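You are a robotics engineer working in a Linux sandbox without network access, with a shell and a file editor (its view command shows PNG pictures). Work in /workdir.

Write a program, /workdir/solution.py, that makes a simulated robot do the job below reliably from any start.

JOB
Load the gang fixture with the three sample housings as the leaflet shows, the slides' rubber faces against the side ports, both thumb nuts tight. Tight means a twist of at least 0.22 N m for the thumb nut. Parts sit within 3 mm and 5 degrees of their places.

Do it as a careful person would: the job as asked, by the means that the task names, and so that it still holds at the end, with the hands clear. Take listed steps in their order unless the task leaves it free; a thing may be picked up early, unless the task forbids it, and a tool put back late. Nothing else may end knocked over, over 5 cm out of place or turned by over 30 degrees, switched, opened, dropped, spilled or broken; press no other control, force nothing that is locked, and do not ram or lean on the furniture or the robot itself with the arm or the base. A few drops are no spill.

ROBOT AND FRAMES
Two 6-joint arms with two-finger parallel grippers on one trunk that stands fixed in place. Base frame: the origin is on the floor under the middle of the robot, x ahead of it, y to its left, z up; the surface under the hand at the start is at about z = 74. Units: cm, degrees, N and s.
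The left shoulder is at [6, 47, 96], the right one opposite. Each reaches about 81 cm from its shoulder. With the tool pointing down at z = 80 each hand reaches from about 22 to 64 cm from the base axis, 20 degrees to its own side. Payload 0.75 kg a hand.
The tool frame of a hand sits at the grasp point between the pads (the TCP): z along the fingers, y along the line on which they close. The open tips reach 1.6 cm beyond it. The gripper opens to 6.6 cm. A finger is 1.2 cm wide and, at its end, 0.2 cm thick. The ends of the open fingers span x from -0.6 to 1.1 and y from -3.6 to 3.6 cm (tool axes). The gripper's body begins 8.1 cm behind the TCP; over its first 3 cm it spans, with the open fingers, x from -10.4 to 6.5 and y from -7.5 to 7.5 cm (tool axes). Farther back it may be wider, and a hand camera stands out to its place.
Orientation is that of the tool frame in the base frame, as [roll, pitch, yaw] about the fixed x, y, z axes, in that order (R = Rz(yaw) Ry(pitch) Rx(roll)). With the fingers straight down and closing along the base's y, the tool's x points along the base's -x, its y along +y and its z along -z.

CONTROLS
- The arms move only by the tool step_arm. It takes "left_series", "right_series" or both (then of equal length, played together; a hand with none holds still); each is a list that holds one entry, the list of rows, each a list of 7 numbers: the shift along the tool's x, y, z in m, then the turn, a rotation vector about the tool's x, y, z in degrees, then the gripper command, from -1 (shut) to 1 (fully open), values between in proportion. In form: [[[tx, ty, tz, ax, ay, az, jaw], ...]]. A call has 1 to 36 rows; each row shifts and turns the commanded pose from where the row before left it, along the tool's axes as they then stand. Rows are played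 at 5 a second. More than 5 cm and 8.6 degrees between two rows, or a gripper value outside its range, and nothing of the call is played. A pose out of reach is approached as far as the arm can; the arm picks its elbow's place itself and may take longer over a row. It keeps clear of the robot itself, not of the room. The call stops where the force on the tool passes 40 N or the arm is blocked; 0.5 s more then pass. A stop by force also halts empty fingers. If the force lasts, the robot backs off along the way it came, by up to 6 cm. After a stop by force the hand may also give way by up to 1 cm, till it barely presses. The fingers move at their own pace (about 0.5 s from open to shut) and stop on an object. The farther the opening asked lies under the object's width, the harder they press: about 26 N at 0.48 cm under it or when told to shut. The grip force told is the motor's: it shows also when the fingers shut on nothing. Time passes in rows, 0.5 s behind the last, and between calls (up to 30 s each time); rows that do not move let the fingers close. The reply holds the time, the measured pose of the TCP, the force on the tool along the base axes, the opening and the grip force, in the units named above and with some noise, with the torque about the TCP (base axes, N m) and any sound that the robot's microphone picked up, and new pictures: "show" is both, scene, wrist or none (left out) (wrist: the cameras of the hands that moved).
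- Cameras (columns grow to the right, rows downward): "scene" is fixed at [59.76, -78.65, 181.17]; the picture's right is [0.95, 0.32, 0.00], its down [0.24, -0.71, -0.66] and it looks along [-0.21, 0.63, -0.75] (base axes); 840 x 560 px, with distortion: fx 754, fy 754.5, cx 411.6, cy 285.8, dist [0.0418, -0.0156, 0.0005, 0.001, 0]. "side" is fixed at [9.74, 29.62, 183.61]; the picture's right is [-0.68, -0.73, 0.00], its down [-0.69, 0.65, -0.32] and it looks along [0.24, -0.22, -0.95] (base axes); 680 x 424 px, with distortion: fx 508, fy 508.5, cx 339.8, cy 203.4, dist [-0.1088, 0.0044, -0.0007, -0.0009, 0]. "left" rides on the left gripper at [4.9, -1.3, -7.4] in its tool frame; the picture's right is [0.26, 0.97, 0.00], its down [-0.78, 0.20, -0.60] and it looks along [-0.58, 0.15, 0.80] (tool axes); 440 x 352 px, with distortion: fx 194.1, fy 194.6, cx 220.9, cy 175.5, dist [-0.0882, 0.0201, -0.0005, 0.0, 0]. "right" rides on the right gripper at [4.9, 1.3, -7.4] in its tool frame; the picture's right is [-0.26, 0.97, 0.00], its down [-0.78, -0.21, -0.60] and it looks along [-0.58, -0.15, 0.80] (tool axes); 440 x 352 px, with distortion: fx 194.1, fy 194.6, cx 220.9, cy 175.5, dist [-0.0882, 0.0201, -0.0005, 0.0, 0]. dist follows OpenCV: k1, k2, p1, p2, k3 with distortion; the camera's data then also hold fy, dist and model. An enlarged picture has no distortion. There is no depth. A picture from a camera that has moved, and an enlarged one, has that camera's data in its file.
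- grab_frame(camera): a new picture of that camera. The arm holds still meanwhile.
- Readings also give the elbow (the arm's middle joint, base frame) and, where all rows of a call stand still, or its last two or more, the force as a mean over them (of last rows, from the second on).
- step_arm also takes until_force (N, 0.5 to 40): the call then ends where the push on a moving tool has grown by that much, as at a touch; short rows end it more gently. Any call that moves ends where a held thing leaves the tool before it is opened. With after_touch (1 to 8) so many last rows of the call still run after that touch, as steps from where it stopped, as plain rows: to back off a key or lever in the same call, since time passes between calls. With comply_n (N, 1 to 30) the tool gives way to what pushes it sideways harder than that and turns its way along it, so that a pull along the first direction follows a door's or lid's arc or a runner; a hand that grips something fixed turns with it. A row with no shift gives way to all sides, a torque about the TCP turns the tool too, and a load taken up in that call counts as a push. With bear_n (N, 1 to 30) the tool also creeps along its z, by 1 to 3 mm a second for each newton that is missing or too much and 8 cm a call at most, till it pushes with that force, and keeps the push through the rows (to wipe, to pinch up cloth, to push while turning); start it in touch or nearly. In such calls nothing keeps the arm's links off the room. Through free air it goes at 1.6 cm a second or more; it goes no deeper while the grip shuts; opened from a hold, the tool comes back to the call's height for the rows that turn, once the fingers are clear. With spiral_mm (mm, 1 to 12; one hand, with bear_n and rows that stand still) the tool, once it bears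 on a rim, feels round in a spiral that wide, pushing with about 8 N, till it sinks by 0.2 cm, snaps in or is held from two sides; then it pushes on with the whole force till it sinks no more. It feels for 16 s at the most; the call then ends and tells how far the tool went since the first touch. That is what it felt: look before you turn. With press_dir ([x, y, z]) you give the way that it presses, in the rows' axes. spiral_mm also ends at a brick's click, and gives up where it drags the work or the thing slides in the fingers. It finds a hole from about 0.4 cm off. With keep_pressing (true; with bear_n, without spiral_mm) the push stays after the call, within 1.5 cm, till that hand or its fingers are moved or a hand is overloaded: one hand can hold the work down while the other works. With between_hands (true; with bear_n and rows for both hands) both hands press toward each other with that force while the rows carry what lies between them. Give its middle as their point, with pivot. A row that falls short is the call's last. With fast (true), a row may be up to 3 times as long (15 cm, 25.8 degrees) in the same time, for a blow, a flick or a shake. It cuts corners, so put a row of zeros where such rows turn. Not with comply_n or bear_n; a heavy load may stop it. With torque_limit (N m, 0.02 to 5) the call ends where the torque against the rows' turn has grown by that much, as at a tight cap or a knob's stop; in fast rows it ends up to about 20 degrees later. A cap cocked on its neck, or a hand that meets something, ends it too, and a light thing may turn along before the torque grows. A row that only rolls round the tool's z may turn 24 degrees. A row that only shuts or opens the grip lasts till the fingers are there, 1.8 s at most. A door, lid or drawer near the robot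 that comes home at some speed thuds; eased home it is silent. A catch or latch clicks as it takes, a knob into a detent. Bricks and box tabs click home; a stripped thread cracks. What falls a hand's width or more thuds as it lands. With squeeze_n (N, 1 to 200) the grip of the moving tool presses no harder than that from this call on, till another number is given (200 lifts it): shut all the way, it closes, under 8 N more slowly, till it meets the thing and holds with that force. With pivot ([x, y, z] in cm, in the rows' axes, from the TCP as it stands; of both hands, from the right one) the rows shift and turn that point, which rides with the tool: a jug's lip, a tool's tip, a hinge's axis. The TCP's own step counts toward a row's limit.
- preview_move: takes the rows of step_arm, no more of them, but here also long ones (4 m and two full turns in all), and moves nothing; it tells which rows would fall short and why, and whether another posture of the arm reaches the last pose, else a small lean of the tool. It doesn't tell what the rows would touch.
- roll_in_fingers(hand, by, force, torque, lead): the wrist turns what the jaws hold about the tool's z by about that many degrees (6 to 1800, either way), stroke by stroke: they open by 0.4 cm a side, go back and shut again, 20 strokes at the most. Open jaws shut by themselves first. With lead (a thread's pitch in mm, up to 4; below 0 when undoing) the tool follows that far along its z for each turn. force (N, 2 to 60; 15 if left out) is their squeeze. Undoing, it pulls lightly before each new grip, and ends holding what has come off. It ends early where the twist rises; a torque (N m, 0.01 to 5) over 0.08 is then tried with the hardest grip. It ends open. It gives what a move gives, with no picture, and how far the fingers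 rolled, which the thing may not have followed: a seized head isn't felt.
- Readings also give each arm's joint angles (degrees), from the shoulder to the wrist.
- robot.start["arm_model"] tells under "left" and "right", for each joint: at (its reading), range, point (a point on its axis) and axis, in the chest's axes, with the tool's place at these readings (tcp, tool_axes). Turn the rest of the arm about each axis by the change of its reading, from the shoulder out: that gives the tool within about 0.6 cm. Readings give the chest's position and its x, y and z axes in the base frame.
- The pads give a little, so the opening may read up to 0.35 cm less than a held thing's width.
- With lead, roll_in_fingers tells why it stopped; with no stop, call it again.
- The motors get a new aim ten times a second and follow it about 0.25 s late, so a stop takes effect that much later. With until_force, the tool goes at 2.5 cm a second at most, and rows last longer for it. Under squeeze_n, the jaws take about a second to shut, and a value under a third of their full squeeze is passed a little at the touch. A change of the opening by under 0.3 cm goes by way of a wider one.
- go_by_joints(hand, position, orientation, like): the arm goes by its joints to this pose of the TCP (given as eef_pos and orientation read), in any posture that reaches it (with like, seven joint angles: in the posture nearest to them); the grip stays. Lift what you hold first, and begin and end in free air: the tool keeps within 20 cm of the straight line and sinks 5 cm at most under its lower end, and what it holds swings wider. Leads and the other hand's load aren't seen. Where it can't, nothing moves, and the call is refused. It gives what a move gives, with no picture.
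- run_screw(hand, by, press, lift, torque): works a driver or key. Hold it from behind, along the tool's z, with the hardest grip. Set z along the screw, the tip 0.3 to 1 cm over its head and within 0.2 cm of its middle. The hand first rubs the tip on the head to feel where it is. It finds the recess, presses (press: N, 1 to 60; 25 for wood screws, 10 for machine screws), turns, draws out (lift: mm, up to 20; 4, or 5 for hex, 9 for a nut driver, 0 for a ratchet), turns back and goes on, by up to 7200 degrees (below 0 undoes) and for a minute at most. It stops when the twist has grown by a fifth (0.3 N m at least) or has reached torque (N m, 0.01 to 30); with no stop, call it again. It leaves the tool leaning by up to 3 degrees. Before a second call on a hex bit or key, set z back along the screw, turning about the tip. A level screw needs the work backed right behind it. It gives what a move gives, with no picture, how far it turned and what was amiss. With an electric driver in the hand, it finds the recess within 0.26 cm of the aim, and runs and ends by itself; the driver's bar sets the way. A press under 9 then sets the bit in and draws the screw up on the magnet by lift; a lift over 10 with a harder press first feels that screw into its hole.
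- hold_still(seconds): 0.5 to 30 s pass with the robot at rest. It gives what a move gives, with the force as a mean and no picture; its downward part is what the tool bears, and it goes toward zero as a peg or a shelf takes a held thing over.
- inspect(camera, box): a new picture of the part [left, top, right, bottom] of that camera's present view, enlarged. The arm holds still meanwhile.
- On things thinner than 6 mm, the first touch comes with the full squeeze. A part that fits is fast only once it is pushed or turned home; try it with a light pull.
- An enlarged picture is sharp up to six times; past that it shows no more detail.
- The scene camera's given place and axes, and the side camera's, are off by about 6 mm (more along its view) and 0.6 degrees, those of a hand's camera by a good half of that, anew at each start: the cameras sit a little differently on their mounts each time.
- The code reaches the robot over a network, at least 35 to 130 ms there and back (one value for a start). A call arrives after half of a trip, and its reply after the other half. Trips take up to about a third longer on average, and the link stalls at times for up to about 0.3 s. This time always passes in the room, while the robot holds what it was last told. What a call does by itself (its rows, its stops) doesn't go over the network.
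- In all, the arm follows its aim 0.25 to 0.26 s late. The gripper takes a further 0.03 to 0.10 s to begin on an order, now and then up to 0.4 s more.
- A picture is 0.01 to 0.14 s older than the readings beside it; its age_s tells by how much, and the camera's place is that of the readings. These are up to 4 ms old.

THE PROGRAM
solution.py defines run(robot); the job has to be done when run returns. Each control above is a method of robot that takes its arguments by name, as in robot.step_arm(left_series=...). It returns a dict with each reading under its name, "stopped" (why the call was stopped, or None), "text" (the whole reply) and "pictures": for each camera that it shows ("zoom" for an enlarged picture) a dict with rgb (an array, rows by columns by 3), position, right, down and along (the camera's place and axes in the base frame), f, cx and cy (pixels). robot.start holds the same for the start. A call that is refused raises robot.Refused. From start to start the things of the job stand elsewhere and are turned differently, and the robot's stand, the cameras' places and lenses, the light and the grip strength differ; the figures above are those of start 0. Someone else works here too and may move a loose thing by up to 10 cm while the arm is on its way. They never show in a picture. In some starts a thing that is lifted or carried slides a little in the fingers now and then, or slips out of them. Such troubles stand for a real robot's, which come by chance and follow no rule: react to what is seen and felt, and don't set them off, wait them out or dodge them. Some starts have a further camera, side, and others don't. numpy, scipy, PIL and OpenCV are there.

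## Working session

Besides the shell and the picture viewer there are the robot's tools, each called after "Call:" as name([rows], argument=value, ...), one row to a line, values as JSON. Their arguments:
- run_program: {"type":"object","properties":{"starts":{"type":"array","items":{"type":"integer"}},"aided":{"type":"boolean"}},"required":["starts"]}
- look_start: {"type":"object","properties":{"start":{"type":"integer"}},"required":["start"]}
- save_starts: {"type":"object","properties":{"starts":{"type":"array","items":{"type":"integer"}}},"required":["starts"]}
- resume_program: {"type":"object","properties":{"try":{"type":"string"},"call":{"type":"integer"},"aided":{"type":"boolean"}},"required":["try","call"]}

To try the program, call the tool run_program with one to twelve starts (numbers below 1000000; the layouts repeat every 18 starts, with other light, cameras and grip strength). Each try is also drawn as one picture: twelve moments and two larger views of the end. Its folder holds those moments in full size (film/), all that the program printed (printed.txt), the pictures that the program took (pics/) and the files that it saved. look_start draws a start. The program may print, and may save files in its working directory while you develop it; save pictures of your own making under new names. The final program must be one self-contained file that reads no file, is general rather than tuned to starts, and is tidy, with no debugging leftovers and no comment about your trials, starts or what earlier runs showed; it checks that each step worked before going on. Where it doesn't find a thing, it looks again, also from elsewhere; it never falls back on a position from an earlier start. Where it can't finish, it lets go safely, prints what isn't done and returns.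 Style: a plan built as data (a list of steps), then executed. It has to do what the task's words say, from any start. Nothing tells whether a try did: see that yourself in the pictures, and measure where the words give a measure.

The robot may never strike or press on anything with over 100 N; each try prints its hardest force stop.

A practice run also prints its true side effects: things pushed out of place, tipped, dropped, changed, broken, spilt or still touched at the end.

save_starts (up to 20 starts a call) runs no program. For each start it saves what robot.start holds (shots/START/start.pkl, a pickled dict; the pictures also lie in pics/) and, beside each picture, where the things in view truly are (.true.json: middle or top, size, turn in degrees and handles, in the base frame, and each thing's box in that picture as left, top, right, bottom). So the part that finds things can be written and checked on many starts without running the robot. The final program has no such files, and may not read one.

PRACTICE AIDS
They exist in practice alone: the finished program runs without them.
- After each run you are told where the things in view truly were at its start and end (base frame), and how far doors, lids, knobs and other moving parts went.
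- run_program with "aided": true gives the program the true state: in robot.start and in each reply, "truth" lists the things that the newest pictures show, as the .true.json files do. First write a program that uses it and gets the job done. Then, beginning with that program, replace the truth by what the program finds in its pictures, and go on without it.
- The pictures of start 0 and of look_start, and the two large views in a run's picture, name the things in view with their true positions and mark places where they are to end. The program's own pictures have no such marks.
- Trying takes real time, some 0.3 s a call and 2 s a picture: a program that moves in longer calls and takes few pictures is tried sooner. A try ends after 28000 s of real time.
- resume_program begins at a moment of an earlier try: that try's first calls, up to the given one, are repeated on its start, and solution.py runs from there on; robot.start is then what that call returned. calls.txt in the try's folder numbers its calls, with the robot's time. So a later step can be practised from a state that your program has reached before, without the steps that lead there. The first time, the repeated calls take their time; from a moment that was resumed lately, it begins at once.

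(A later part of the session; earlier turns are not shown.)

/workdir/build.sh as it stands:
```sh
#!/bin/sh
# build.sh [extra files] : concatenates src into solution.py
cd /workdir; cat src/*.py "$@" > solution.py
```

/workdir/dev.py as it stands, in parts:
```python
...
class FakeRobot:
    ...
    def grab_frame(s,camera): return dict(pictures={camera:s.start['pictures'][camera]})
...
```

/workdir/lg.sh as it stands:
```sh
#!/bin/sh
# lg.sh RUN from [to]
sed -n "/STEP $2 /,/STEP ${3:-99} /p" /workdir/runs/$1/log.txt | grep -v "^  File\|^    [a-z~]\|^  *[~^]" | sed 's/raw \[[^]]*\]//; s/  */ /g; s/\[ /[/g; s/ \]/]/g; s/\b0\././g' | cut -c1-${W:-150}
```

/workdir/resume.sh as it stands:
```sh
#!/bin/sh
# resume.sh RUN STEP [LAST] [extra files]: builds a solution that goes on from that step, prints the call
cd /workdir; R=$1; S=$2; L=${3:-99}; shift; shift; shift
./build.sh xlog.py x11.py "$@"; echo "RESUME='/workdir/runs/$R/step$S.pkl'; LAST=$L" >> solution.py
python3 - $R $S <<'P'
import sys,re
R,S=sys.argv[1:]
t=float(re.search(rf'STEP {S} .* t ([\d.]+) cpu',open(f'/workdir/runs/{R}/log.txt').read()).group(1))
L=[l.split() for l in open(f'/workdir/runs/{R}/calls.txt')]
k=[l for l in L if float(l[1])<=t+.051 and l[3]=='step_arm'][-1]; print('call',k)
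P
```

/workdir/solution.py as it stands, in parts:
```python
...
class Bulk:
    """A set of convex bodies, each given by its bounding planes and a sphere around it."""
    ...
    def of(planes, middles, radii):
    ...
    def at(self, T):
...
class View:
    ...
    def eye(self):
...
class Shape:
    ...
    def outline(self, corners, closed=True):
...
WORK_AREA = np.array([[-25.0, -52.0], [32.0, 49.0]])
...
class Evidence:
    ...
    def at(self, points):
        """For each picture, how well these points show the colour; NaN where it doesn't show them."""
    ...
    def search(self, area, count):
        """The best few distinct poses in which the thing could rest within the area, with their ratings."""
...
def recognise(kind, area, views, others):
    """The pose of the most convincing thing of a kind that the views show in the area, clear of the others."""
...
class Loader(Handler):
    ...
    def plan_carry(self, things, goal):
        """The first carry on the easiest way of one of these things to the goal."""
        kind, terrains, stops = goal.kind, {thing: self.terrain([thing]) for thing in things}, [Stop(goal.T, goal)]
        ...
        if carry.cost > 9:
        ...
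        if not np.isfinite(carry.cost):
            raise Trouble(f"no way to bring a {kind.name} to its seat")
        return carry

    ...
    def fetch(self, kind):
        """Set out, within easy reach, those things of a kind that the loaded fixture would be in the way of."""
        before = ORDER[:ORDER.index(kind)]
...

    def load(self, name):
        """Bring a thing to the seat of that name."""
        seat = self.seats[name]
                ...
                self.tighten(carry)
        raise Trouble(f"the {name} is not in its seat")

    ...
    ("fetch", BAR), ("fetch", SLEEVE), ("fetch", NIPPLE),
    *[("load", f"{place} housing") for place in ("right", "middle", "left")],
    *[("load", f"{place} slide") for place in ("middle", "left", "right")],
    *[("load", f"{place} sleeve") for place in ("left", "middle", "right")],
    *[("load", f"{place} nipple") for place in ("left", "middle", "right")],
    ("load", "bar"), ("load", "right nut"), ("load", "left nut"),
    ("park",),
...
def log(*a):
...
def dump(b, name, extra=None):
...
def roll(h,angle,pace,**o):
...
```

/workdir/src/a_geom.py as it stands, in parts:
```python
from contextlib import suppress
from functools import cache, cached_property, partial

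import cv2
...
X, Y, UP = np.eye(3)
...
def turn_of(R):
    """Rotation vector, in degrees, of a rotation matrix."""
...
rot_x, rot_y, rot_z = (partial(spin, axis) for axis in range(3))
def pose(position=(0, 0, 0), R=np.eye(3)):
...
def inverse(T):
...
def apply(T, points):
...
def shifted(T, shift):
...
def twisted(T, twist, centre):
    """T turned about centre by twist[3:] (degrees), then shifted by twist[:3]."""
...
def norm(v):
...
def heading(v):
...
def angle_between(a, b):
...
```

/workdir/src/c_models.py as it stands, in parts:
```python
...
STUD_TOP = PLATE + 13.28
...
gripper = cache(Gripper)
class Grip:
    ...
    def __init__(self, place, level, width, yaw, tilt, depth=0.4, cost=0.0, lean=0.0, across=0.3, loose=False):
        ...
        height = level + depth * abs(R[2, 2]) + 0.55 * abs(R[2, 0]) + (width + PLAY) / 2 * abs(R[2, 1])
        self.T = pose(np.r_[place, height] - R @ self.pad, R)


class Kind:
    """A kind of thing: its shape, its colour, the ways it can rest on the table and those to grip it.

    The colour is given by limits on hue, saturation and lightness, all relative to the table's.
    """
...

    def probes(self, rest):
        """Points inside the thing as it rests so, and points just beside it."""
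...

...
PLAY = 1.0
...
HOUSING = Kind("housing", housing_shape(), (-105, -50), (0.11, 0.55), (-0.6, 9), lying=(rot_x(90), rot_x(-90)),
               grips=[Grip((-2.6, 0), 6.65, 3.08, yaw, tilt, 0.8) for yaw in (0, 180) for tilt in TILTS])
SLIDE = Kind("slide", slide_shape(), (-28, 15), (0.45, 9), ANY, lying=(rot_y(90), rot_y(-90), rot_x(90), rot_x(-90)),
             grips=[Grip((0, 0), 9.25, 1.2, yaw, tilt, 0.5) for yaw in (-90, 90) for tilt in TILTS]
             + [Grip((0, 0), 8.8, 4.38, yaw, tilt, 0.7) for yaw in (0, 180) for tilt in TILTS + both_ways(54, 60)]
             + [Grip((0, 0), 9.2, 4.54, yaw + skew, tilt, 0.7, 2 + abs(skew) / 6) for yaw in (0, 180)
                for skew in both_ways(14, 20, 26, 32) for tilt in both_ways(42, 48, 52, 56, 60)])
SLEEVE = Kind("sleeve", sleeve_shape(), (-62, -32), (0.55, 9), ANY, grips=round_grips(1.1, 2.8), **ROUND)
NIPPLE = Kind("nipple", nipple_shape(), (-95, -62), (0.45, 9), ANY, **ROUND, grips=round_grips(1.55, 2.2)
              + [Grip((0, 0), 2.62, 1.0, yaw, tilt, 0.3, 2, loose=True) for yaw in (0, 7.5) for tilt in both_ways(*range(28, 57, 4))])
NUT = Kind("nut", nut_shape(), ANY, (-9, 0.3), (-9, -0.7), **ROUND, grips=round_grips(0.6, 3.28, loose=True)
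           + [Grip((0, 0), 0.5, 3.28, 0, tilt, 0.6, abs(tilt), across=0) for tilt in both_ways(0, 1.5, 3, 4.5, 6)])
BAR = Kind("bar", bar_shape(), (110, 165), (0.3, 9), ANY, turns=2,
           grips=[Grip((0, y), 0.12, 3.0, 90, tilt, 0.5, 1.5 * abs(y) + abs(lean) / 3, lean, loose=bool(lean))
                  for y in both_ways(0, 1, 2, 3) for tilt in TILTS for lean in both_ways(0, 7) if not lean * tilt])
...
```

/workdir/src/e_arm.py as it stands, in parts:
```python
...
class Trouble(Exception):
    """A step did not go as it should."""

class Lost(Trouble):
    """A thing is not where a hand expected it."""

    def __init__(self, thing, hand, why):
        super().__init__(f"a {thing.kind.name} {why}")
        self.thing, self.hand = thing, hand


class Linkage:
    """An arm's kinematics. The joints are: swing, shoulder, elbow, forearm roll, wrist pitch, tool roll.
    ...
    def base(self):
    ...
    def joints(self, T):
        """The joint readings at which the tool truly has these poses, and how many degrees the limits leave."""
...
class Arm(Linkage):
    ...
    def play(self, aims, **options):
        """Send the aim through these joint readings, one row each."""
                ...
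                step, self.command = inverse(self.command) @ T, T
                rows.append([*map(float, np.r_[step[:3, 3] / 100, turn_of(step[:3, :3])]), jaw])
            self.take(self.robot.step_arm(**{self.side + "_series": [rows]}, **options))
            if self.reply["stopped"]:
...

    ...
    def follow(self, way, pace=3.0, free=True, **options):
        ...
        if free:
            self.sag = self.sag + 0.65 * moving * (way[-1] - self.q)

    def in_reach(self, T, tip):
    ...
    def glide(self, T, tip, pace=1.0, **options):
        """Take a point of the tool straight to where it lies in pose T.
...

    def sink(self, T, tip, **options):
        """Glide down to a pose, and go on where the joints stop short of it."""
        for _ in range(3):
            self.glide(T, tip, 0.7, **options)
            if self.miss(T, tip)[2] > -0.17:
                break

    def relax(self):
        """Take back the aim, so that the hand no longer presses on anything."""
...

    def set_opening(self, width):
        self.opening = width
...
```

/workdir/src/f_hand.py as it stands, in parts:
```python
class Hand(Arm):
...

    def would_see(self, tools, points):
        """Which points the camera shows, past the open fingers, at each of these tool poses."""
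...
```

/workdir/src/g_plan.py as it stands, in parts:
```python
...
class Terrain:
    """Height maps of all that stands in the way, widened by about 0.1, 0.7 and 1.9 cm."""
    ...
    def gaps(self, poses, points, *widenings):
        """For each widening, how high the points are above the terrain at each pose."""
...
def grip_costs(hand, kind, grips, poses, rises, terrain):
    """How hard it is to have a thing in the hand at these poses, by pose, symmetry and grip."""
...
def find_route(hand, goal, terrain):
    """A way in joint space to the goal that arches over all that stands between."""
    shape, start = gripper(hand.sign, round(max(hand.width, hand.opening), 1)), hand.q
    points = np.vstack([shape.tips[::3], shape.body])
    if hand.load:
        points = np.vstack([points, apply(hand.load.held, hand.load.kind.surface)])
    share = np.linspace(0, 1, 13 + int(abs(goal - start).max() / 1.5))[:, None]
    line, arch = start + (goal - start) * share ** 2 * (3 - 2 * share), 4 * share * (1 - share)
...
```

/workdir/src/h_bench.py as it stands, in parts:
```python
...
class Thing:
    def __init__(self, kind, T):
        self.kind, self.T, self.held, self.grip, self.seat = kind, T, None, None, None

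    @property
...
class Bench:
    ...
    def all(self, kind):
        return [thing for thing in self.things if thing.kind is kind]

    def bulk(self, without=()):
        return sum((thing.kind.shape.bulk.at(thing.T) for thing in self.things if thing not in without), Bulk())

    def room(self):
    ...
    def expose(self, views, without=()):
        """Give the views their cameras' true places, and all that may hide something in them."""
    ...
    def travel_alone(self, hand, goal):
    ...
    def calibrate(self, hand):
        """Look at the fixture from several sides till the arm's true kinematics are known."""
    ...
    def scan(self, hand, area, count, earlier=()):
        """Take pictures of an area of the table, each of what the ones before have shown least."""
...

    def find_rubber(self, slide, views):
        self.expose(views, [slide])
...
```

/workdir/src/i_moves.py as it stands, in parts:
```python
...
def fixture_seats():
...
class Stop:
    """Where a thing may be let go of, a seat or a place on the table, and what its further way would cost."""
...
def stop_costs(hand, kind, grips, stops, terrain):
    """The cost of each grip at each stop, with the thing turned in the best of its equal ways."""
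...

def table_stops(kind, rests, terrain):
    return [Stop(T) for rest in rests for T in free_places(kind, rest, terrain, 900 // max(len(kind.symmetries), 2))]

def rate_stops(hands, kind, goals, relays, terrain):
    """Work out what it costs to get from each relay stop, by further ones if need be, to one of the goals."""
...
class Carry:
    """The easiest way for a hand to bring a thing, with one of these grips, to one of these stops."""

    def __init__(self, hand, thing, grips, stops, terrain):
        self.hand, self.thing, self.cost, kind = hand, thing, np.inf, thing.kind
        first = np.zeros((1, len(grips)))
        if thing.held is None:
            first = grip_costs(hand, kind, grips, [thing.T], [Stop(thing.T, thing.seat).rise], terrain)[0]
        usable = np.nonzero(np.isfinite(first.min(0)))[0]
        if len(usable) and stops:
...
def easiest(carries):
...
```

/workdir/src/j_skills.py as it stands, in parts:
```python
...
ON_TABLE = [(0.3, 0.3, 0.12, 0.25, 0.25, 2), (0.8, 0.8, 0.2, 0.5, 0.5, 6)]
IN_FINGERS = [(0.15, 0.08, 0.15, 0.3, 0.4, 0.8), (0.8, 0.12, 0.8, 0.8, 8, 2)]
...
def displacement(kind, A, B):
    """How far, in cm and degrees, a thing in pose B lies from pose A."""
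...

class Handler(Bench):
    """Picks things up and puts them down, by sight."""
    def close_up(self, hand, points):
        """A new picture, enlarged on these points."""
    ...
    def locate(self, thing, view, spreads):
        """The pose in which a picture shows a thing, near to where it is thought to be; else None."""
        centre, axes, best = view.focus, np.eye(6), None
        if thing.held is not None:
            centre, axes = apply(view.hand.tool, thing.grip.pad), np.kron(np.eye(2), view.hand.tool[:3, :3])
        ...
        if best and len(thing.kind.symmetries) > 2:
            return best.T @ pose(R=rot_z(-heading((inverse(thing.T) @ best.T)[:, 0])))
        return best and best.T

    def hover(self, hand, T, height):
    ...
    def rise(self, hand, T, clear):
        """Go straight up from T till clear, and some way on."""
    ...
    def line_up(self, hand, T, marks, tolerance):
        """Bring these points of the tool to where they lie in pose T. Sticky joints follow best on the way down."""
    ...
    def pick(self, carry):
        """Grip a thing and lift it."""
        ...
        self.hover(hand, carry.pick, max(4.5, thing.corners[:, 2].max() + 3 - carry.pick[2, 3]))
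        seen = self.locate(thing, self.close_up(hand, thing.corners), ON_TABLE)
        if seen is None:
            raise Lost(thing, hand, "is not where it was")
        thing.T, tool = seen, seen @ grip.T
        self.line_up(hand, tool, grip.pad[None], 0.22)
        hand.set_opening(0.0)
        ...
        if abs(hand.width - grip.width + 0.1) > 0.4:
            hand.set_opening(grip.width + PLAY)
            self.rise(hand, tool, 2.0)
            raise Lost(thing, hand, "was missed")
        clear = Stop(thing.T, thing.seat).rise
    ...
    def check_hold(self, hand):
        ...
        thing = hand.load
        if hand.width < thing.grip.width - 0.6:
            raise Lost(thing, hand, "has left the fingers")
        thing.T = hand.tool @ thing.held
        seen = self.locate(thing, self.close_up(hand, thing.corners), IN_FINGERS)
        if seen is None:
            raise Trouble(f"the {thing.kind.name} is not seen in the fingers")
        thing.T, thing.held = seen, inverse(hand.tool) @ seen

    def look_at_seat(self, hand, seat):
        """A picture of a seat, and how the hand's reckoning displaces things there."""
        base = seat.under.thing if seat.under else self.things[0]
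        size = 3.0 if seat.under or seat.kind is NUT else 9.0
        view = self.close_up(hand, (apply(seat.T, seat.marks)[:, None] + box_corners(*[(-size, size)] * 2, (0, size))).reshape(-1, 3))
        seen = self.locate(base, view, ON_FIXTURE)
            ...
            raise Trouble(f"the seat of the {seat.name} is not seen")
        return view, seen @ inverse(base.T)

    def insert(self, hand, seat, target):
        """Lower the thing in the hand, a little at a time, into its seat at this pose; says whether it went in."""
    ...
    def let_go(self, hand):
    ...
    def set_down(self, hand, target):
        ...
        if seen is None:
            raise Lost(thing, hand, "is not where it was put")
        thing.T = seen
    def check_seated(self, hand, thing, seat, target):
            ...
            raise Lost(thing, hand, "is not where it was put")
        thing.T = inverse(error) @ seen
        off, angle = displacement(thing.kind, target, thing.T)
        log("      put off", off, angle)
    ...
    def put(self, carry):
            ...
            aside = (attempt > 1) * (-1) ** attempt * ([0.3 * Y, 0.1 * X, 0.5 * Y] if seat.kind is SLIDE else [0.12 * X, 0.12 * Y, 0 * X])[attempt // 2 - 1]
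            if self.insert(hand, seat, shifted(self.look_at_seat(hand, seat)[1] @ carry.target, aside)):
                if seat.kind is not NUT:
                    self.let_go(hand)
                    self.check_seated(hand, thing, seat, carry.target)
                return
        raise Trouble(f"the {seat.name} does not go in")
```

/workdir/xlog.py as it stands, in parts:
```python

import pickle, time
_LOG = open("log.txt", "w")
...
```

```bash
cd /workdir && cp -r src src_ctx6 && python3 - <<'E'
import re
def sub(f,a,b,n=1):
    s=open(f).read(); assert s.count(a)>=1,(f,a); open(f,'w').write(s.replace(a,b) if n==0 else s.replace(a,b,n))
sub('src/a_geom.py','from contextlib import suppress\n','from contextlib import suppress\nfrom copy import copy\n')
# ---- arm
sub('src/e_arm.py','''class Lost(Trouble):
    """A thing is not where a hand expected it."""

    def __init__(self, thing, hand, why):
        super().__init__(f"a {thing.kind.name} {why}")
        self.thing, self.hand = thing, hand


''','')
sub('src/e_arm.py','''                rows.append([*map(float, np.r_[step[:3, 3] / 100, turn_of(step[:3, :3])]), jaw])
''','''                rows.append([*np.r_[step[:3, 3] / 100, turn_of(step[:3, :3])].round(8).tolist(), jaw])
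''')
sub('src/e_arm.py','''            self.sag = self.sag + 0.65 * moving * (way[-1] - self.q)
''','''            self.sag = self.sag + 0.65 * moving * np.clip(way[-1] - self.q, -0.8, 0.8)
''')
sub('src/e_arm.py','''        for _ in range(3):
            self.glide(T, tip, 0.7, **options)
            if self.miss(T, tip)[2] > -0.17:
                break
''','''        for allowed in (1.0, 0.7, 0.6):
            self.glide(T, tip, 0.7)
            short = -self.miss(T, tip)[2]
            if short < 0.17:
                break
            if short > allowed:
                self.relax()
                raise Trouble(f"the {self.side} hand has met something")
''')
sub('src/e_arm.py','def sink(self, T, tip, **options):','def sink(self, T, tip):')
sub('src/e_arm.py','''    def set_opening(self, width):''','''    def roll(self, angle, rows, **options):
        """Turn the last joint alone to this reading."""
        self.play(np.linspace(self.aim, np.r_[self.aim[:5], angle], rows + 1)[1:], **options)

    def set_opening(self, width):''')
# ---- models
sub('src/c_models.py','''        self.T = pose(np.r_[place, height] - R @ self.pad, R)
''','''        self.T = pose(np.r_[place, height] - R @ self.pad, R)

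    def changed(self, T, loose):
        grip = copy(self)
        grip.T, grip.loose = T, loose or self.loose
        return grip
''')
# ---- bench
sub('src/h_bench.py','''        self.kind, self.T, self.held, self.grip, self.seat = kind, T, None, None, None
''','''        self.kind, self.T, self.held, self.grip, self.seat, self.missing = kind, T, None, None, None, False

    def lost(self, why):
        """Note that the thing's place is no longer known; gives the trouble to raise."""
        if self.seat and self.seat.thing is self:
            self.seat.thing = None
        self.held, self.seat, self.missing = None, None, True
        return Trouble(f"a {self.kind.name} {why}")
''')
sub('src/h_bench.py','''for thing in self.things if thing not in without), Bulk())''','''for thing in self.things
                    if thing not in without and not thing.missing), Bulk())''')
sub('src/h_bench.py','''    def find_rubber(self''','''    def search(self, thing):
        """Look for a missing thing in ever wider areas around its last known place."""
        views, last = [], thing.middle
        hands = sorted(self.hands, key=lambda hand: norm(apply(hand.base(), hand.shoulder) - last))
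        for radius, counts in ((13, (2, 0)), (15, (1, 3)), (28, (4, 3)), (99, (5, 5))):
            area = np.clip([last[:2] - radius, last[:2] + radius], *WORK_AREA)
            for hand, count in zip(hands, counts):
                views += self.scan(hand, area, count, views)
            T = recognise(thing.kind, area, self.expose(views), self.bulk())
            if T is not None:
                thing.T, thing.missing = T, False
                if thing.kind is SLIDE:
                    self.find_rubber(thing, views)
                return
        raise Trouble(f"a {thing.kind.name} is not to be found")

    def find_rubber(self''')
# ---- moves
sub('src/i_moves.py','''    """The easiest way for a hand to bring a thing, with one of these grips, to one of these stops."""

    def __init__(self, hand, thing, grips, stops, terrain):
        self.hand, self.thing, self.cost, kind = hand, thing, np.inf, thing.kind
        first = np.zeros((1, len(grips)))
        if thing.held is None:
            first = grip_costs(hand, kind, grips, [thing.T], [Stop(thing.T, thing.seat).rise], terrain)[0]
''','''    """The easiest way for a hand to bring a thing to one of these stops."""

    def __init__(self, hand, thing, stops, terrain):
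        self.hand, self.thing, self.cost, kind = hand, thing, np.inf, thing.kind
        if thing.held is None:
            grips = kind.grips
            first = grip_costs(hand, kind, grips, [thing.T], [Stop(thing.T, thing.seat).rise], terrain)[0]
        else:
            grips, first = [thing.grip], np.array([[0 if hand.load is thing else np.inf]])
''')
# ---- skills
f='src/j_skills.py'
sub(f,'raise Lost(thing, hand, "is not where it was")','raise thing.lost("is not where it was")')
sub(f,'raise Lost(thing, hand, "was missed")','raise thing.lost("was missed")')
sub(f,'raise Lost(thing, hand, "is not where it was put")','raise thing.lost("is not where it was put")',0)
sub(f,'''        """The pose in which a picture shows a thing, near to where it is thought to be; else None."""
        centre, axes, best = view.focus, np.eye(6), None
''','''        """The fit of a thing in a picture, near to where it is thought to be; None if there is no good one."""
        centre, axes, best = view.focus, np.eye(6), None
''')
sub(f,'''            return best.T @ pose(R=rot_z(-heading((inverse(thing.T) @ best.T)[:, 0])))
        return best and best.T
''','''            best.T = best.T @ pose(R=rot_z(-heading((inverse(thing.T) @ best.T)[:, 0])))
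        return best

    def confirm(self, hand, thing):
        """See exactly where a thing lies, and, if it lies on its side, which way round."""
        view, expected = self.close_up(hand, thing.corners), thing.T
        fits = []
        for flip in (0, 180) if abs(expected[2, 2]) < 0.5 else (0,):
            thing.T = twisted(expected, np.r_[0, 0, 0, 0, 0, flip], thing.middle)
            fits.append(self.locate(thing, view, ON_TABLE))
        if not any(fits):
            raise thing.lost("is not where it was")
        best = max(filter(None, fits), key=lambda fit: fit.share + 0.03 * (fit is fits[0]))
        thing.T = best.T
        if best is not fits[0]:
            raise Trouble(f"a {thing.kind.name} lies the other way round")
''')
sub(f,'''        seen = self.locate(thing, self.close_up(hand, thing.corners), ON_TABLE)
        if seen is None:
            raise thing.lost("is not where it was")
        thing.T, tool = seen, seen @ grip.T
''','''        self.confirm(hand, thing)
        tool = thing.T @ grip.T
''')
sub(f,'''            hand.set_opening(grip.width + PLAY)
            self.rise(hand, tool, 2.0)
            raise''','''            hand.set_opening(grip.width + PLAY)
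            raise''')
sub(f,'''        if hand.width < thing.grip.width - 0.6:
            raise Lost(thing, hand, "has left the fingers")
        thing.T = hand.tool @ thing.held
        seen = self.locate(thing, self.close_up(hand, thing.corners), IN_FINGERS)
        if seen is None:
            raise Trouble(f"the {thing.kind.name} is not seen in the fingers")
        thing.T, thing.held = seen, inverse(hand.tool) @ seen
''','''        thing.T = hand.tool @ thing.held
        seen = hand.holds() and self.locate(thing, self.close_up(hand, thing.corners), IN_FINGERS)
        if not seen:
            thing.grip = thing.grip.changed(thing.grip.T, True)
            raise Trouble(f"the {thing.kind.name} is not seen in the fingers")
        thing.T, thing.held = seen.T, inverse(hand.tool) @ seen.T
        off, angle = displacement(thing.kind, inverse(thing.grip.T), thing.held)
        if off > 0.55 or angle > 5:
            thing.grip = thing.grip.changed(inverse(thing.held), angle > 12)
            raise Trouble(f"the {thing.kind.name} has slid in the fingers")
''')
sub(f,'return view, seen @ inverse(base.T)','return view, seen.T @ inverse(base.T)')
sub(f,'''        seen = self.locate(thing, self.close_up(hand, thing.corners), ON_TABLE)
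        if seen is None:
            raise thing.lost("is not where it was put")
        thing.T = seen
''','''        self.confirm(hand, thing)
''')
sub(f,'thing.T = inverse(error) @ seen\n','thing.T = inverse(error) @ seen.T\n')
sub(f,'''            if self.insert(hand, seat, shifted(self.look_at_seat(hand, seat)[1] @ carry.target, aside)):
                if seat.kind is not NUT:
                    self.let_go(hand)
                    self.check_seated(hand, thing, seat, carry.target)
                return
        raise Trouble(f"the {seat.name} does not go in")
''','''            target = shifted(self.look_at_seat(hand, seat)[1] @ carry.target, aside)
            if self.insert(hand, seat, target):
                if seat.kind is NUT:
                    return self.start_thread(hand, seat, target)
                self.let_go(hand)
                return self.check_seated(hand, thing, seat, carry.target)
        thing.grip.cost += 4
        thing.grip = thing.grip.changed(thing.grip.T, True)
        raise Trouble(f"the {seat.name} does not go in")

    def start_thread(self, hand, seat, target):
        """Give the nut in the hand its first turns."""
        nut, tool = hand.load, target @ inverse(hand.load.held)
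        nut.wrench = Wrench(hand, pose(target[:3, 3] * (X + Y) + Wrench.LEVEL * UP, tool[:3, :3]) @ pose(-nut.grip.pad))
        nut.wrench.stroke(Wrench.SPAN)
        nut.T, nut.held, hand.load, nut.seat, seat.thing = seat.T, None, None, seat, nut
        while nut.wrench.turns < 4:
            if not self.turn_nut(nut, 2 * Wrench.SPAN):
                raise Trouble(f"the {seat.name} binds")
        self.leave_nut(nut)

    def turn_nut(self, nut, angle):
        """Grip a nut anew and turn it; says whether it went all that way."""
        wrench, hand = nut.wrench, nut.wrench.hand
        hand.set_opening(nut.grip.width + PLAY)
        hand.roll(-Wrench.SPAN, 16)
        for _ in range(4):
            miss = hand.miss(wrench.tool, nut.grip.pad)
            if norm(miss[:2]) < 0.22 and abs(miss[2]) < 0.24:
                break
            self.line_up(hand, wrench.tool, nut.grip.pad[None], 0.22)
        hand.set_opening(0.0)
        if abs(hand.width - nut.grip.width) > 0.4:
            raise nut.lost("is not on its stud")
        return wrench.stroke(angle - Wrench.SPAN)

    def leave_nut(self, nut):
        hand = nut.wrench.hand
        hand.set_opening(nut.grip.width + PLAY)
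        self.rise(hand, hand.tool, 2.0)
''')
sub(f,'''class Handler(Bench):''','''class Wrench:
    """A hand as it stands to turn one nut: with its fingertips clear of the bar, and its wrist turned back."""

    LEVEL, SPAN, TORQUE = STUD_TOP + 0.58, 165, 0.3

    def __init__(self, hand, tool):
        self.hand, self.turns = hand, 0.0
        self.tool = tool @ pose(R=rot_z(-self.SPAN - hand.joints(tool)[0][5]))

    def stroke(self, end):
        """Turn the wrist to this reading; says whether it got there before the torque rose."""
        hand, begin = self.hand, self.hand.q[5]
        try:
            hand.roll(end, 36, torque_limit=self.TORQUE)
        except Trouble:
            if "torque" not in hand.reply["stopped"]:
                raise
        self.turns += (hand.q[5] - begin) / 360
        log("      stroke", hand.q[5] - begin, self.turns, hand.tool[:3, 3], hand.reply[hand.side + "_ft_torque"][2], hand.width, hand.reply["stopped"] and "STOP")
        return not hand.reply["stopped"]


class Handler(Bench):''')
sub('src/f_hand.py','''    def would_see(''','''    def holds(self):
        return self.load is not None and self.width > self.load.grip.width - 0.6

    def would_see(''')
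E
cat > src/k_job.py <<'E'


# ---------------------------------------------------------------- the job

ORDER = [HOUSING, SLIDE, SLEEVE, NIPPLE, BAR, NUT]


class Loader(Handler):
    """Does the steps of the job. A step that meets with trouble can be begun again."""

    def __init__(self, robot):
        super().__init__(robot)
        self.robot, self.seats = robot, fixture_seats()

    def carries(self, things, stops):
        terrains = [self.terrain([thing]) for thing in things]
        return [Carry(hand, thing, stops, terrain) for thing, terrain in zip(things, terrains) for hand in self.hands]

    def plan_carry(self, things, goal):
        """The first carry on the easiest way of one of these things to the goal."""
        kind, stops = goal.kind, [Stop(goal.T, goal)]
        carry = easiest(self.carries(things, stops))
        if carry.cost > 9:
            terrain = self.terrain(things if len(things) == 1 else ())
            spare = [Stop(seat.T, seat) for seat in self.seats.values()
                     if seat.kind is kind is not NUT and seat is not goal and not seat.thing]
            relays = spare + table_stops(kind, things, terrain)
            carry = easiest(self.carries(things, rate_stops(self.hands, kind, stops, relays, terrain)))
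        if not np.isfinite(carry.cost):
            raise Trouble(f"no way to bring a {kind.name} to its seat")
        return carry

    def move(self, carry):
        log("   carry", carry.hand.side, carry.thing.kind.name, carry.thing.T[:3, 3], "to", carry.stop.seat and carry.stop.seat.name, carry.target[:3, 3], "tilt", round(angle_between(carry.pick[:3, 2], -UP)), "w", carry.grip.width, "cost", float(carry.cost), "t", carry.hand.reply["t"])
        if carry.thing.held is None:
            self.pick(carry)
        self.put(carry)

    def fetch(self, kind):
        """Set out, within easy reach, those things of a kind that the loaded fixture would be in the way of."""
        before = ORDER[:ORDER.index(kind)]
        loaded = sum((seat.kind.shape.bulk.at(seat.T) for seat in self.seats.values() if seat.kind in before), self.room())
        for thing in sorted(self.all(kind), key=lambda thing: thing.held is None):
            later = Terrain(self.bulk([thing] + [other for other in self.things if other.kind in before]) + loaded)
            cost = min(stop_costs(hand, kind, kind.grips, [Stop(thing.T)], later).min() for hand in self.hands)
            if thing.held is not None or cost > (2.2 if kind is BAR else 5):
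                goals = [Stop(seat.T, seat) for seat in self.seats.values() if seat.kind is kind]
                stops = rate_stops(self.hands, kind, goals, table_stops(kind, [thing], self.terrain([thing])), later)
                carry = easiest(self.carries([thing], stops[len(goals):]))
                if np.isfinite(carry.cost):
                    self.move(carry)

    def load(self, name):
        """Bring a thing to the seat of that name."""
        seat = self.seats[name]
        things = ([hand.load for hand in self.hands if hand.load]
                  or [thing for thing in self.all(seat.kind) if not (thing.seat and thing.seat.thing is thing)])
        for _ in range(6):
            if seat.thing:
                return
            carry = self.plan_carry(things, seat)
            things = [carry.thing]
            self.move(carry)
        raise Trouble(f"the {name} is not in its seat")

    def tighten(self, name):
        """Turn a nut till it has taken the full torque in a slow stroke."""
        self.load(name)
        nut = self.seats[name].thing
        hand, angle = nut.wrench.hand, 110
        hand.opening = nut.grip.width + PLAY
        self.hover(hand, nut.wrench.tool, 4.0)
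        while (free := self.turn_nut(nut, angle)) or angle > 110:
            angle = 2 * Wrench.SPAN if free else 110
            if nut.wrench.turns > 12:
                raise nut.lost("does not get tight")
        self.leave_nut(nut)
        if nut.wrench.turns < 5:
            raise Trouble(f"the {name} binds")

    def calibrate_hand(self, number):
        self.calibrate(self.hands[number])

    def park(self):
        for hand in self.hands:
            self.travel_alone(hand, hand.rest)

    def back_off(self, hand):
        """Let go of what is not the hand's load, and rise clear of all things."""
        hand.relax()
        if hand.load and not hand.holds():
            hand.load.T = hand.tool @ hand.load.held
            print(hand.load.lost("has left the fingers"))
            hand.load = None
        if not hand.load and hand.opening == 0:
            hand.set_opening(min(hand.width + PLAY, hand.OPEN))
        gap = self.terrain([hand.load]).gaps(hand.tool, hand.outline(), 1)[0]
        if gap < 1:
            self.rise(hand, hand.tool, min(max(-gap, 1.5), 10))

    def recover(self):
        for hand in self.hands:
            self.back_off(hand)
        for thing in self.things:
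            if thing.missing:
                self.search(thing)

    def do(self, step, *arguments):
        """Do a step of the plan, and say whether it worked in the end."""
        for attempt in range(8):
            try:
                if attempt:
                    self.recover()
                step(self, *arguments)
                return True
            except (Trouble, self.robot.Refused) as trouble:
                print(f"{step.__name__}: {trouble}")
        return False

    def give_up(self):
        """Put down what the hands hold, and take them out of the way."""
        for thing in [hand.load for hand in self.hands if hand.load]:
            carry = easiest(self.carries([thing], table_stops(thing.kind, [thing], self.terrain([thing]))))
            if np.isfinite(carry.cost):
                self.hover(carry.hand, carry.target @ inverse(thing.held), 4.0)
                self.set_down(carry.hand, carry.target)
        self.park()


PLAN = [
    (Loader.calibrate_hand, 0), (Loader.calibrate_hand, 1), (Loader.survey,),
    (Loader.fetch, BAR), (Loader.fetch, SLEEVE), (Loader.fetch, NIPPLE),
    *[(Loader.load, f"{place} housing") for place in ("right", "middle", "left")],
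    *[(Loader.load, f"{place} slide") for place in ("middle", "left", "right")],
    *[(Loader.load, f"{place} sleeve") for place in ("left", "middle", "right")],
    *[(Loader.load, f"{place} nipple") for place in ("left", "middle", "right")],
    (Loader.load, "bar"), (Loader.load, "right nut"), (Loader.load, "left nut"),
    *[(Loader.tighten, f"{place} nut") for place in ("left", "right", "left", "right")],
    (Loader.park,),
]


def run(robot):
    loader = Loader(robot)
    for number, step in enumerate(PLAN):
        if not loader.do(*step):
            for thing in loader.things:
                thing.missing = False
            loader.do(Loader.give_up)
            print("Not done:", "; ".join(" ".join([step.__name__, *map(str, what)]) for step, *what in PLAN[number:]))
            return
    print("The fixture is loaded and both nuts are tight.")
E
python3 - <<'E'
def sub(f,a,b,n=1):
    s=open(f).read(); assert s.count(a)>=1,(f,a); open(f,'w').write(s.replace(a,b) if n==0 else s.replace(a,b,n))
sub('src/i_moves.py','''def table_stops(kind, rests, terrain):
    return''','''def table_stops(kind, things, terrain):
    """Free places for such things to stand upright, or, if one of them does not, also to lie on their side."""
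    rests = kind.rests[:1 + any(thing.T[2, 2] < 0.9 for thing in things)]
    return''')
sub('src/g_plan.py','''    shape, start = gripper(hand.sign, round(max(hand.width, hand.opening), 1)), hand.q
    points = np.vstack([shape.tips[::3], shape.body])
    if hand.load:
        points = np.vstack([points, apply(hand.load.held, hand.load.kind.surface)])
''','''    start, points = hand.q, hand.outline()
''')
sub('src/f_hand.py','''    def would_see(''','''    def outline(self):
        """Points on the gripper and its load, in the tool frame."""
        shape = gripper(self.sign, round(max(self.width, self.opening), 1))
        load = [apply(self.load.held, self.load.kind.surface)] if self.load else []
        return np.vstack([shape.tips[::3], shape.body, *load])

    def would_see(''')
sub('src/c_models.py','''    def probes(self, rest):''','''    def __str__(self):
        return self.name

    def probes(self, rest):''')
sub('src/h_bench.py','''        self.kind, self.T, self.held, self.grip, self.seat, self.missing = kind, T, None, None, None, False
''','''        self.kind, self.T, self.missing = kind, T, False
        self.held = self.grip = self.seat = self.wrench = None
''')
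E
cat > x11.py <<'E'
import os, re, glob, traceback
KINDS={k.name:k for k in list(globals().values()) if isinstance(k,Kind)}
TRUE_NAMES={'sample housing':'housing','blanking slide':'slide','clamp bar':'bar','sealing sleeve':'sleeve','test nipple':'nipple','thumb nut':'nut'}
def save_state(b,name,step):
    H={h.side:{k:getattr(h,k) for k in('stand','errors','doubt','mount','nominal','sightings','table_colour','sag','slack','aim','command','in_step','opening')} for h in b.hands}
    W={t.seat.name:(t.wrench.hand.side,t.wrench.tool,t.wrench.turns) for t in b.things if t.wrench and t.seat}
    pickle.dump(dict(hands=H,step=step,views=[],extra=None,t=b.hands[0].reply['t'],wrenches=W,things=[(t.kind.name,t.T,t.seat and t.seat.name) for t in b.things]),open(name,'wb'))
def load_state(b,path,keys=None):
    S=pickle.load(open(path,'rb'))
    for h in b.hands: h.__dict__.update({k:v for k,v in S['hands'][h.side].items() if k!='q'})
    b.things=[Thing(KINDS[n],T) for n,T,_ in S['things']]; b.surveyed=True
    for t,(n,T,seat) in zip(b.things,S['things']):
        if seat: t.seat=b.seats[seat]; t.seat.thing=t
        if seat in S.get('wrenches',{}):
            side,tool,turns=S['wrenches'][seat]; t.wrench=Wrench(b.hands[side=='right'],tool); t.wrench.turns=turns; t.grip=NUT.grips[-1]
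    return S.get('step',0)
def true_near(b,thing,every=False):
    tr=b.robot.grab_frame(camera='scene').get('truth')
    if not tr: return
    F=[x for x in tr if 'fixture' in x['name']]
    if F: b.true_origin=np.r_[F[0]['centre'][:2],74]
    O=getattr(b,'true_origin',-b.hands[0].base()[:3,3])
    L=sorted([x for x in tr if TRUE_NAMES.get(x['name'])==thing.kind.name],key=lambda x:norm(x['centre']-O-thing.middle))
    for x in L[:3 if every else 1]:
        log('      TRUTH',thing.kind.name,'centre',np.array(x['centre'])-O,'believed',thing.middle,'foot',round(x['foot_top_z'][0]-74,2),'yaw',x['yaw'],'tilt',x['tilt'])
_move=Loader.move
def move(self,carry):
    try: _move(self,carry)
    except Trouble: true_near(self,carry.thing,True); raise
    true_near(self,carry.thing)
Loader.move=move
_print=print
def print(*a): log('!!',*a,'t',now())
def now(): return max(h.reply['t'] for h in B.hands)
def run(robot):
    global B
    start=int(re.search(r'start(\d+)',os.getcwd()).group(1)) if 'start' in os.getcwd() else None
    log(os.getcwd())
    B=b=Loader(robot); first=0
    try:
        old=sorted(glob.glob(f'/workdir/runs/*_start{start}/step3.pkl'))[::-1]
        old=[o for o in old if int(o.split('/')[3][:3])>30]+sorted(glob.glob(f'/workdir/runs/017_start{start}/state.pkl'))
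        if RESUME: first=load_state(b,RESUME)+SHIFT
        elif old and REUSE:
            keep=[{k:getattr(h,k) for k in('sag','slack','aim','command','in_step','opening')} for h in b.hands]
            load_state(b,old[0]); first=3
            for h,k in zip(b.hands,keep): h.__dict__.update(k)
        for k,(step,*a) in enumerate(PLAN):
            if k<first or k>=LAST: continue
            log('STEP',k,step.__name__,*a,'t',now(),'cpu',time.process_time())
            if k>2: save_state(b,f'step{k}.pkl',k)
            if not b.do(step,*a): _print('FAILED step',k,*a); log('FAILED'); break
        else: _print('DONE'); log('DONE',now())
    except Exception:
        log(traceback.format_exc()); _print(traceback.format_exc()[-300:])
    finally:
        for t in b.things: t.seat=None
        dump(b,'state.pkl')
RESUME=None; LAST=99; SHIFT=0; REUSE=True
E
./resume.sh 026_start0 18 99; echo "SHIFT=1" >> solution.py; python3 -c "
exec(open('/workdir/solution.py').read().replace('open(\"log.txt\", \"w\")','open(\"/dev/null\",\"w\")'))
for k,s in enumerate(PLAN): _print(k,s[0].__name__,*s[1:])" | tail -12
```

```text
call ['469', '619.6', 's', 'step_arm']
14 load right sleeve
15 load left nipple
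16 load middle nipple
17 load right nipple
18 load bar
19 load right nut
20 load left nut
21 tighten left nut
22 tighten right nut
23 tighten left nut
24 tighten right nut
25 park
```

Call:
resume_program(try="026_start0", call=469, aided=true)

```text
start 0: the program crashed; ended at 619 s after 0 calls; force stops 0; side effects: none; picture: runs/031_start0/film.png
truly, at the start (base frame, cm): sample housing middle [49.6, 31.9, 79.2], turned 170.0 degrees; blanking slide middle [35.0, -14.3, 79.9], turned -89.0 degrees; sealing sleeve middle [27.8, -2.7, 74.9], turned -15.0 degrees; test nipple middle [34.6, -29.0, 75.8], turned -110.0 degrees; sample housing middle [48.3, 44.1, 79.2], turned -173.0 degrees; blanking slide middle [39.8, -14.2, 79.9], turned -89.0 degrees; sealing sleeve middle [28.8, -10.3, 74.9], turned -6.0 degrees; test nipple middle [64.6, -12.3, 75.8], turned 161.0 degrees; sample housing middle [45.9, 54.2, 79.2], turned 1.0 degrees; blanking slide middle [44.6, -14.2, 79.9], turned -89.0 degrees; sealing sleeve middle [52.1, -15.1, 74.9], turned 171.0 degrees; test nipple middle [35.5, -21.6, 75.8], turned 15.0 degrees; clamp bar middle [33.5, 10.1, 74.6], turned -92.0 degrees; thumb nut middle [33.9, 34.8, 74.9], turned -1.0 degrees; thumb nut middle [33.9, 45.8, 74.9], turned 168.0 degrees; slide holder middle [39.9, -14.2, 75.5], turned -89.0 degrees
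truly, at the end (base frame, cm): sample housing middle [45.6, 19.9, 81.4], turned -180.0 degrees; blanking slide middle [53.6, 11.0, 81.5], turned -90.0 degrees; sealing sleeve middle [46.1, 19.9, 84.3], turned -15.0 degrees; test nipple middle [46.1, 2.1, 85.8], turned -172.0 degrees; sample housing middle [45.6, 2.1, 81.4], turned -180.0 degrees; blanking slide middle [53.6, 20.0, 81.5], turned -90.0 degrees; sealing sleeve middle [46.0, 11.0, 84.3], turned -94.0 degrees; test nipple middle [46.0, 11.0, 85.8], turned -169.0 degrees; sample housing middle [45.5, 11.0, 81.4], turned 180.0 degrees; blanking slide middle [53.6, 2.0, 81.5], turned -90.0 degrees; sealing sleeve middle [46.1, 2.1, 84.3], turned -177.0 degrees; test nipple middle [46.2, 19.9, 85.8], turned -15.0 degrees; clamp bar middle [46.0, 11.1, 87.2], turned 90.0 degrees; thumb nut middle [33.9, 34.8, 74.9], turned -1.0 degrees; thumb nut middle [33.9, 45.8, 74.9], turned 168.0 degrees; leaflet middle [73.4, 15.9, 87.3], turned -92.0 degrees
truly, parts that move: brown mailer left wall top turns from 90 (shut) to 0 (open) degrees: 0 at the start, 0 to 0 on the way, 0 at the end
Traceback (most recent call last):
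  File "solution.py", line 1897, in run
    log(os.getcwd())
    ~~~^^^^^^^^^^^^^
  File "solution.py", line 1848, in log
    print(*[round(x, 2) if isinstance(x, float) else x for x in a], file=_LOG, flush=True)
    ~~~~~^^^^^^^^^^^^^^^^^^^^^^^^^^^^^^^^^^^^^^^^^^^^^^^^^^^^^^^^^^^^^^^^^^^^^^^^^^^^^^^^^
TypeError: print() got an unexpected keyword argument 'file'
```

```bash
cd /workdir; ./lg.sh 031_start0 19 | grep -v "line up"
```

```text
(no output)
```

```bash
cd /workdir && sed -i 's/^    print(\*\[round(x, 2)/    builtins.print(*[round(x, 2)/; s/^import pickle, time/import pickle, time, builtins/' xlog.py && sed -i 's/^_print=print/_print=builtins.print/' x11.py && ./resume.sh 026_start0 18 99; echo "SHIFT=1" >> solution.py
```

```text
call ['469', '619.6', 's', 'step_arm']
```

Call:
resume_program(try="026_start0", call=469, aided=true)

```text
start 0: the program ran to its end; ended at 1122 s after 223 calls; force stops 0; side effects: none; picture: runs/032_start0/film.png
truly, at the start (base frame, cm): sample housing middle [49.6, 31.9, 79.2], turned 170.0 degrees; blanking slide middle [35.0, -14.3, 79.9], turned -89.0 degrees; sealing sleeve middle [27.8, -2.7, 74.9], turned -15.0 degrees; test nipple middle [34.6, -29.0, 75.8], turned -110.0 degrees; sample housing middle [48.3, 44.1, 79.2], turned -173.0 degrees; blanking slide middle [39.8, -14.2, 79.9], turned -89.0 degrees; sealing sleeve middle [28.8, -10.3, 74.9], turned -6.0 degrees; test nipple middle [64.6, -12.3, 75.8], turned 161.0 degrees; sample housing middle [45.9, 54.2, 79.2], turned 1.0 degrees; blanking slide middle [44.6, -14.2, 79.9], turned -89.0 degrees; sealing sleeve middle [52.1, -15.1, 74.9], turned 171.0 degrees; test nipple middle [35.5, -21.6, 75.8], turned 15.0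 degrees; clamp bar middle [33.5, 10.1, 74.6], turned -92.0 degrees; thumb nut middle [33.9, 34.8, 74.9], turned -1.0 degrees; thumb nut middle [33.9, 45.8, 74.9], turned 168.0 degrees; slide holder middle [39.9, -14.2, 75.5], turned -89.0 degrees
truly, at the end (base frame, cm): sample housing middle [45.6, 19.9, 81.4], turned -180.0 degrees; blanking slide middle [53.6, 11.0, 81.5], turned -90.0 degrees; sealing sleeve middle [46.1, 19.9, 84.2], turned -15.0 degrees; sample housing middle [45.6, 2.1, 81.4], turned -180.0 degrees; blanking slide middle [53.6, 20.0, 81.5], turned -90.0 degrees; sample housing middle [45.5, 11.0, 81.4], turned 180.0 degrees; blanking slide middle [53.6, 2.0, 81.5], turned -90.0 degrees; test nipple middle [46.1, 19.9, 85.8], turned -15.0 degrees; clamp bar middle [45.9, 11.1, 87.2], turned 90.0 degrees; thumb nut middle [46.0, -4.5, 88.7], turned 99.0 degrees; thumb nut middle [46.0, 26.5, 88.6], turned 147.0 degrees; brown mailer left wall top middle [37.8, -57.3, 74.1], turned to 0.0 degrees (shut 90.0, open 0.0); brown mailer left inner wall middle [37.8, -53.8, 74.1], turned to 0.0 degrees (shut 90.0, open 0.0); brown mailer left outer wall middle [37.8, -60.9, 74.1], turned to -0.0 degrees (shut 90.0, open 0.0); brown mailer left back ear middle [46.3, -62.1, 74.1], turned to 0.0 degrees (shut 90.0, open 0.0); brown mailer left front ear middle [29.2, -62.1, 74.1], turned to -0.0 degrees (shut 90.0, open 0.0)
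truly, parts that move: brown mailer left wall top turns from 90 (shut) to 0 (open) degrees: 0 at the start, 0 to 0 on the way, 0 at the end; brown mailer left inner wall turns from 90 (shut) to 0 (open) degrees: 0 at the start, 0 to 0 on the way, 0 at the end; brown mailer left outer wall turns from 90 (shut) to 0 (open) degrees: -0 at the start, -0 to -0 on the way, -0 at the end; brown mailer left back ear turns from 90 (shut) to 0 (open) degrees: 0 at the start, 0 to 0 on the way, 0 at the end; brown mailer left front ear turns from 90 (shut) to 0 (open) degrees: -0 at the start, -0 to -0 on the way, -0 at the end; brown mailer left lid wing turns from 90 (shut) to 0 (open) degrees: 0 at the start, 0 to 0 on the way, 0 at the end
DONE
```

```bash
cd /workdir; ./lg.sh 032_start0 19 | grep -v "line up"
```

```text
STEP 19 load right nut t 619.1 cpu 1.52
 carry left nut [-13.15 23.88 .] to None [-20.5 -11.5 .] tilt 0 w 3.28 cost 9.41 t 619.1
 look 0 nut 0 [.03 -.05 -.08 . .01 .] .73 221 .48
 width 3.3 3.28 [.03 -.13 .04]
 look 1 nut 0 [-.04 .07 .07 .01 -.07 .] .78 216 .56
 set down [. .01 -.01]
 look 2 nut 0 [.1 -.17 -.07 -. -. -.] .78 232 .74
 TRUTH nut centre [-20.37 -11.57 .87] believed [-20.4 -11.67 .83] foot .0 yaw -16.0 tilt 0
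 carry right nut [-20.4 -11.67 -.07] to right nut [-1.03 -15.5 14.48] tilt 2 w 3.28 cost 2.75 t 619.1
 look 3 nut 0 [.03 -.05 -.05 .01 -. .] .74 225 .22
 width 3.27 3.28 [-.04 .01 .02]
 look 4 nut 0 [-. -.06 .02 -.01 -.02 .01] .79 221 .54
 look 5 fixture 0 [.02 -.13 -.01 -.03 . .01] .84 254 .83
 stroke 146.8 .41 [-1.05 -15.79 16.44] .11 3.27 None
 stroke 329.4 1.32 [-1.04 -15.64 16.11] .1 3.28 None
 stroke 329.1 2.24 [-1.08 -15.76 16.3] .11 3.31 None
 stroke 329.1 3.15 [-1.04 -15.61 16.28] .11 3.3 None
 stroke 329.4 4.07 [-1.07 -15.74 16.36] .17 3.31 None
 TRUTH nut centre [-.97 -15.37 14.87] believed [-1.03 -15.5 15.38] foot 14.0 yaw -58.0 tilt 0
STEP 20 load left nut t 750.9 cpu 8.73
 carry left nut [-13.1 34.87 .] to left nut [-1.03 15.5 14.48] tilt 0 w 3.28 cost .64 t 652.6
 look 6 nut 0 [.08 -.03 -.11 -.01 .01 -.] .74 227 .99
 width .01 3.28 [.14 -.11 .01]
 TRUTH nut centre [-6.97 42.63 .87] believed [-13.01 34.84 .79] foot .0 yaw 164.0 tilt 0
 TRUTH nut centre [-.97 -15.37 14.87] believed [-13.01 34.84 .79] foot 14.0 yaw -58.0 tilt 0
!! load: a nut was missed t 764.3
 candidate nut [-7.03 42.53 -.03] 0 .7 .82 32 1.03 True
 candidate nut [-7.05 42.52 -.01] 0 .71 .82 33 1.04 True
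 carry left nut [-7.05 42.52 .] to left nut [-1.03 15.5 14.48] tilt 0 w 3.28 cost .28 t 774.5
 look 9 nut 0 [.05 .01 -.12 -.01 .01 .] .73 221 1.08
 width 3.28 3.28 [.18 -.01 .]
 look 10 nut 0 [-.01 .03 .1 .01 -.05 .01] .79 224 .54
 look 11 fixture 0 [-.02 .06 .07 -.11 . -.05] .82 248 1.0
 insert .9 [-.05 .02 .04] [3.7, -1.0, 9.3]
 stroke 159.9 .44 [-.87 15.65 16.48] .09 3.28 None
 stroke 330.5 1.36 [-1.04 15.67 16.26] .16 3.29 None
 stroke 330.4 2.28 [-1.12 15.68 16.22] .11 3.29 None
 stroke 329.7 3.2 [-1.21 15.69 16.05] .11 3.28 None
 stroke 330.3 4.11 [-1.03 15.66 16.29] .15 3.26 None
 TRUTH nut centre [-.97 15.63 14.87] believed [-1.03 15.5 15.38] foot 14.0 yaw 86.0 tilt 0
STEP 21 tighten left nut t 870.6 cpu 12.51
 stroke 110.8 4.42 [-1.01 15.53 16.25] .11 3.26 None
 stroke 330.5 5.34 [-1.06 15.66 16.17] .11 3.23 None
 stroke 329.4 6.25 [-1.15 15.7 15.99] .11 3.21 None
 stroke 251.6 6.95 [-1.06 15.68 16.19] -.2 3.23 STOP
 stroke 8.4 6.98 [-.85 15.54 16.18] -.19 3.22 STOP
STEP 22 tighten right nut t 963.7 cpu 13.05
 stroke 109.9 4.37 [-1.11 -15.66 16.06] .2 3.31 None
 stroke 329.0 5.29 [-1.06 -15.7 16.12] .37 3.19 None
 stroke 89.3 5.53 [-1.09 -15.68 16.14] -.28 3.21 STOP
 stroke 41.6 5.65 [-1.03 -15.71 16.16] -.35 3.2 STOP
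STEP 23 tighten left nut t 1039.2 cpu 13.6
 stroke 7.9 7.0 [-.99 15.7 16.26] -.24 3.21 STOP
STEP 24 tighten right nut t 1066.5 cpu 13.95
!! tighten: the right hand has met something t 1090.1
 stroke 9.8 5.68 [-.99 -15.68 16.25] -.3 3.2 STOP
STEP 25 park t 1112.6 cpu 14.79
DONE 1122.3
```

```bash
cd /workdir && ./lg.sh 032_start0 22 
```

```text
STEP 22 tighten right nut t 963.7 cpu 13.05
 line up [.02 .05 .37]
 line up [.05 . .1]
 stroke 109.9 4.37 [-1.11 -15.66 16.06] .2 3.31 None
 stroke 329.0 5.29 [-1.06 -15.7 16.12] .37 3.19 None
 stroke 89.3 5.53 [-1.09 -15.68 16.14] -.28 3.21 STOP
 line up [-.05 -.04 -.08]
 stroke 41.6 5.65 [-1.03 -15.71 16.16] -.35 3.2 STOP
STEP 23 tighten left nut t 1039.2 cpu 13.6
 line up [. -.09 -.03]
 stroke 7.9 7.0 [-.99 15.7 16.26] -.24 3.21 STOP
STEP 24 tighten right nut t 1066.5 cpu 13.95
!! tighten: the right hand has met something t 1090.1
 line up [-.06 -.02 .05]
 stroke 9.8 5.68 [-.99 -15.68 16.25] -.3 3.2 STOP
STEP 25 park t 1112.6 cpu 14.79
DONE 1122.3
```

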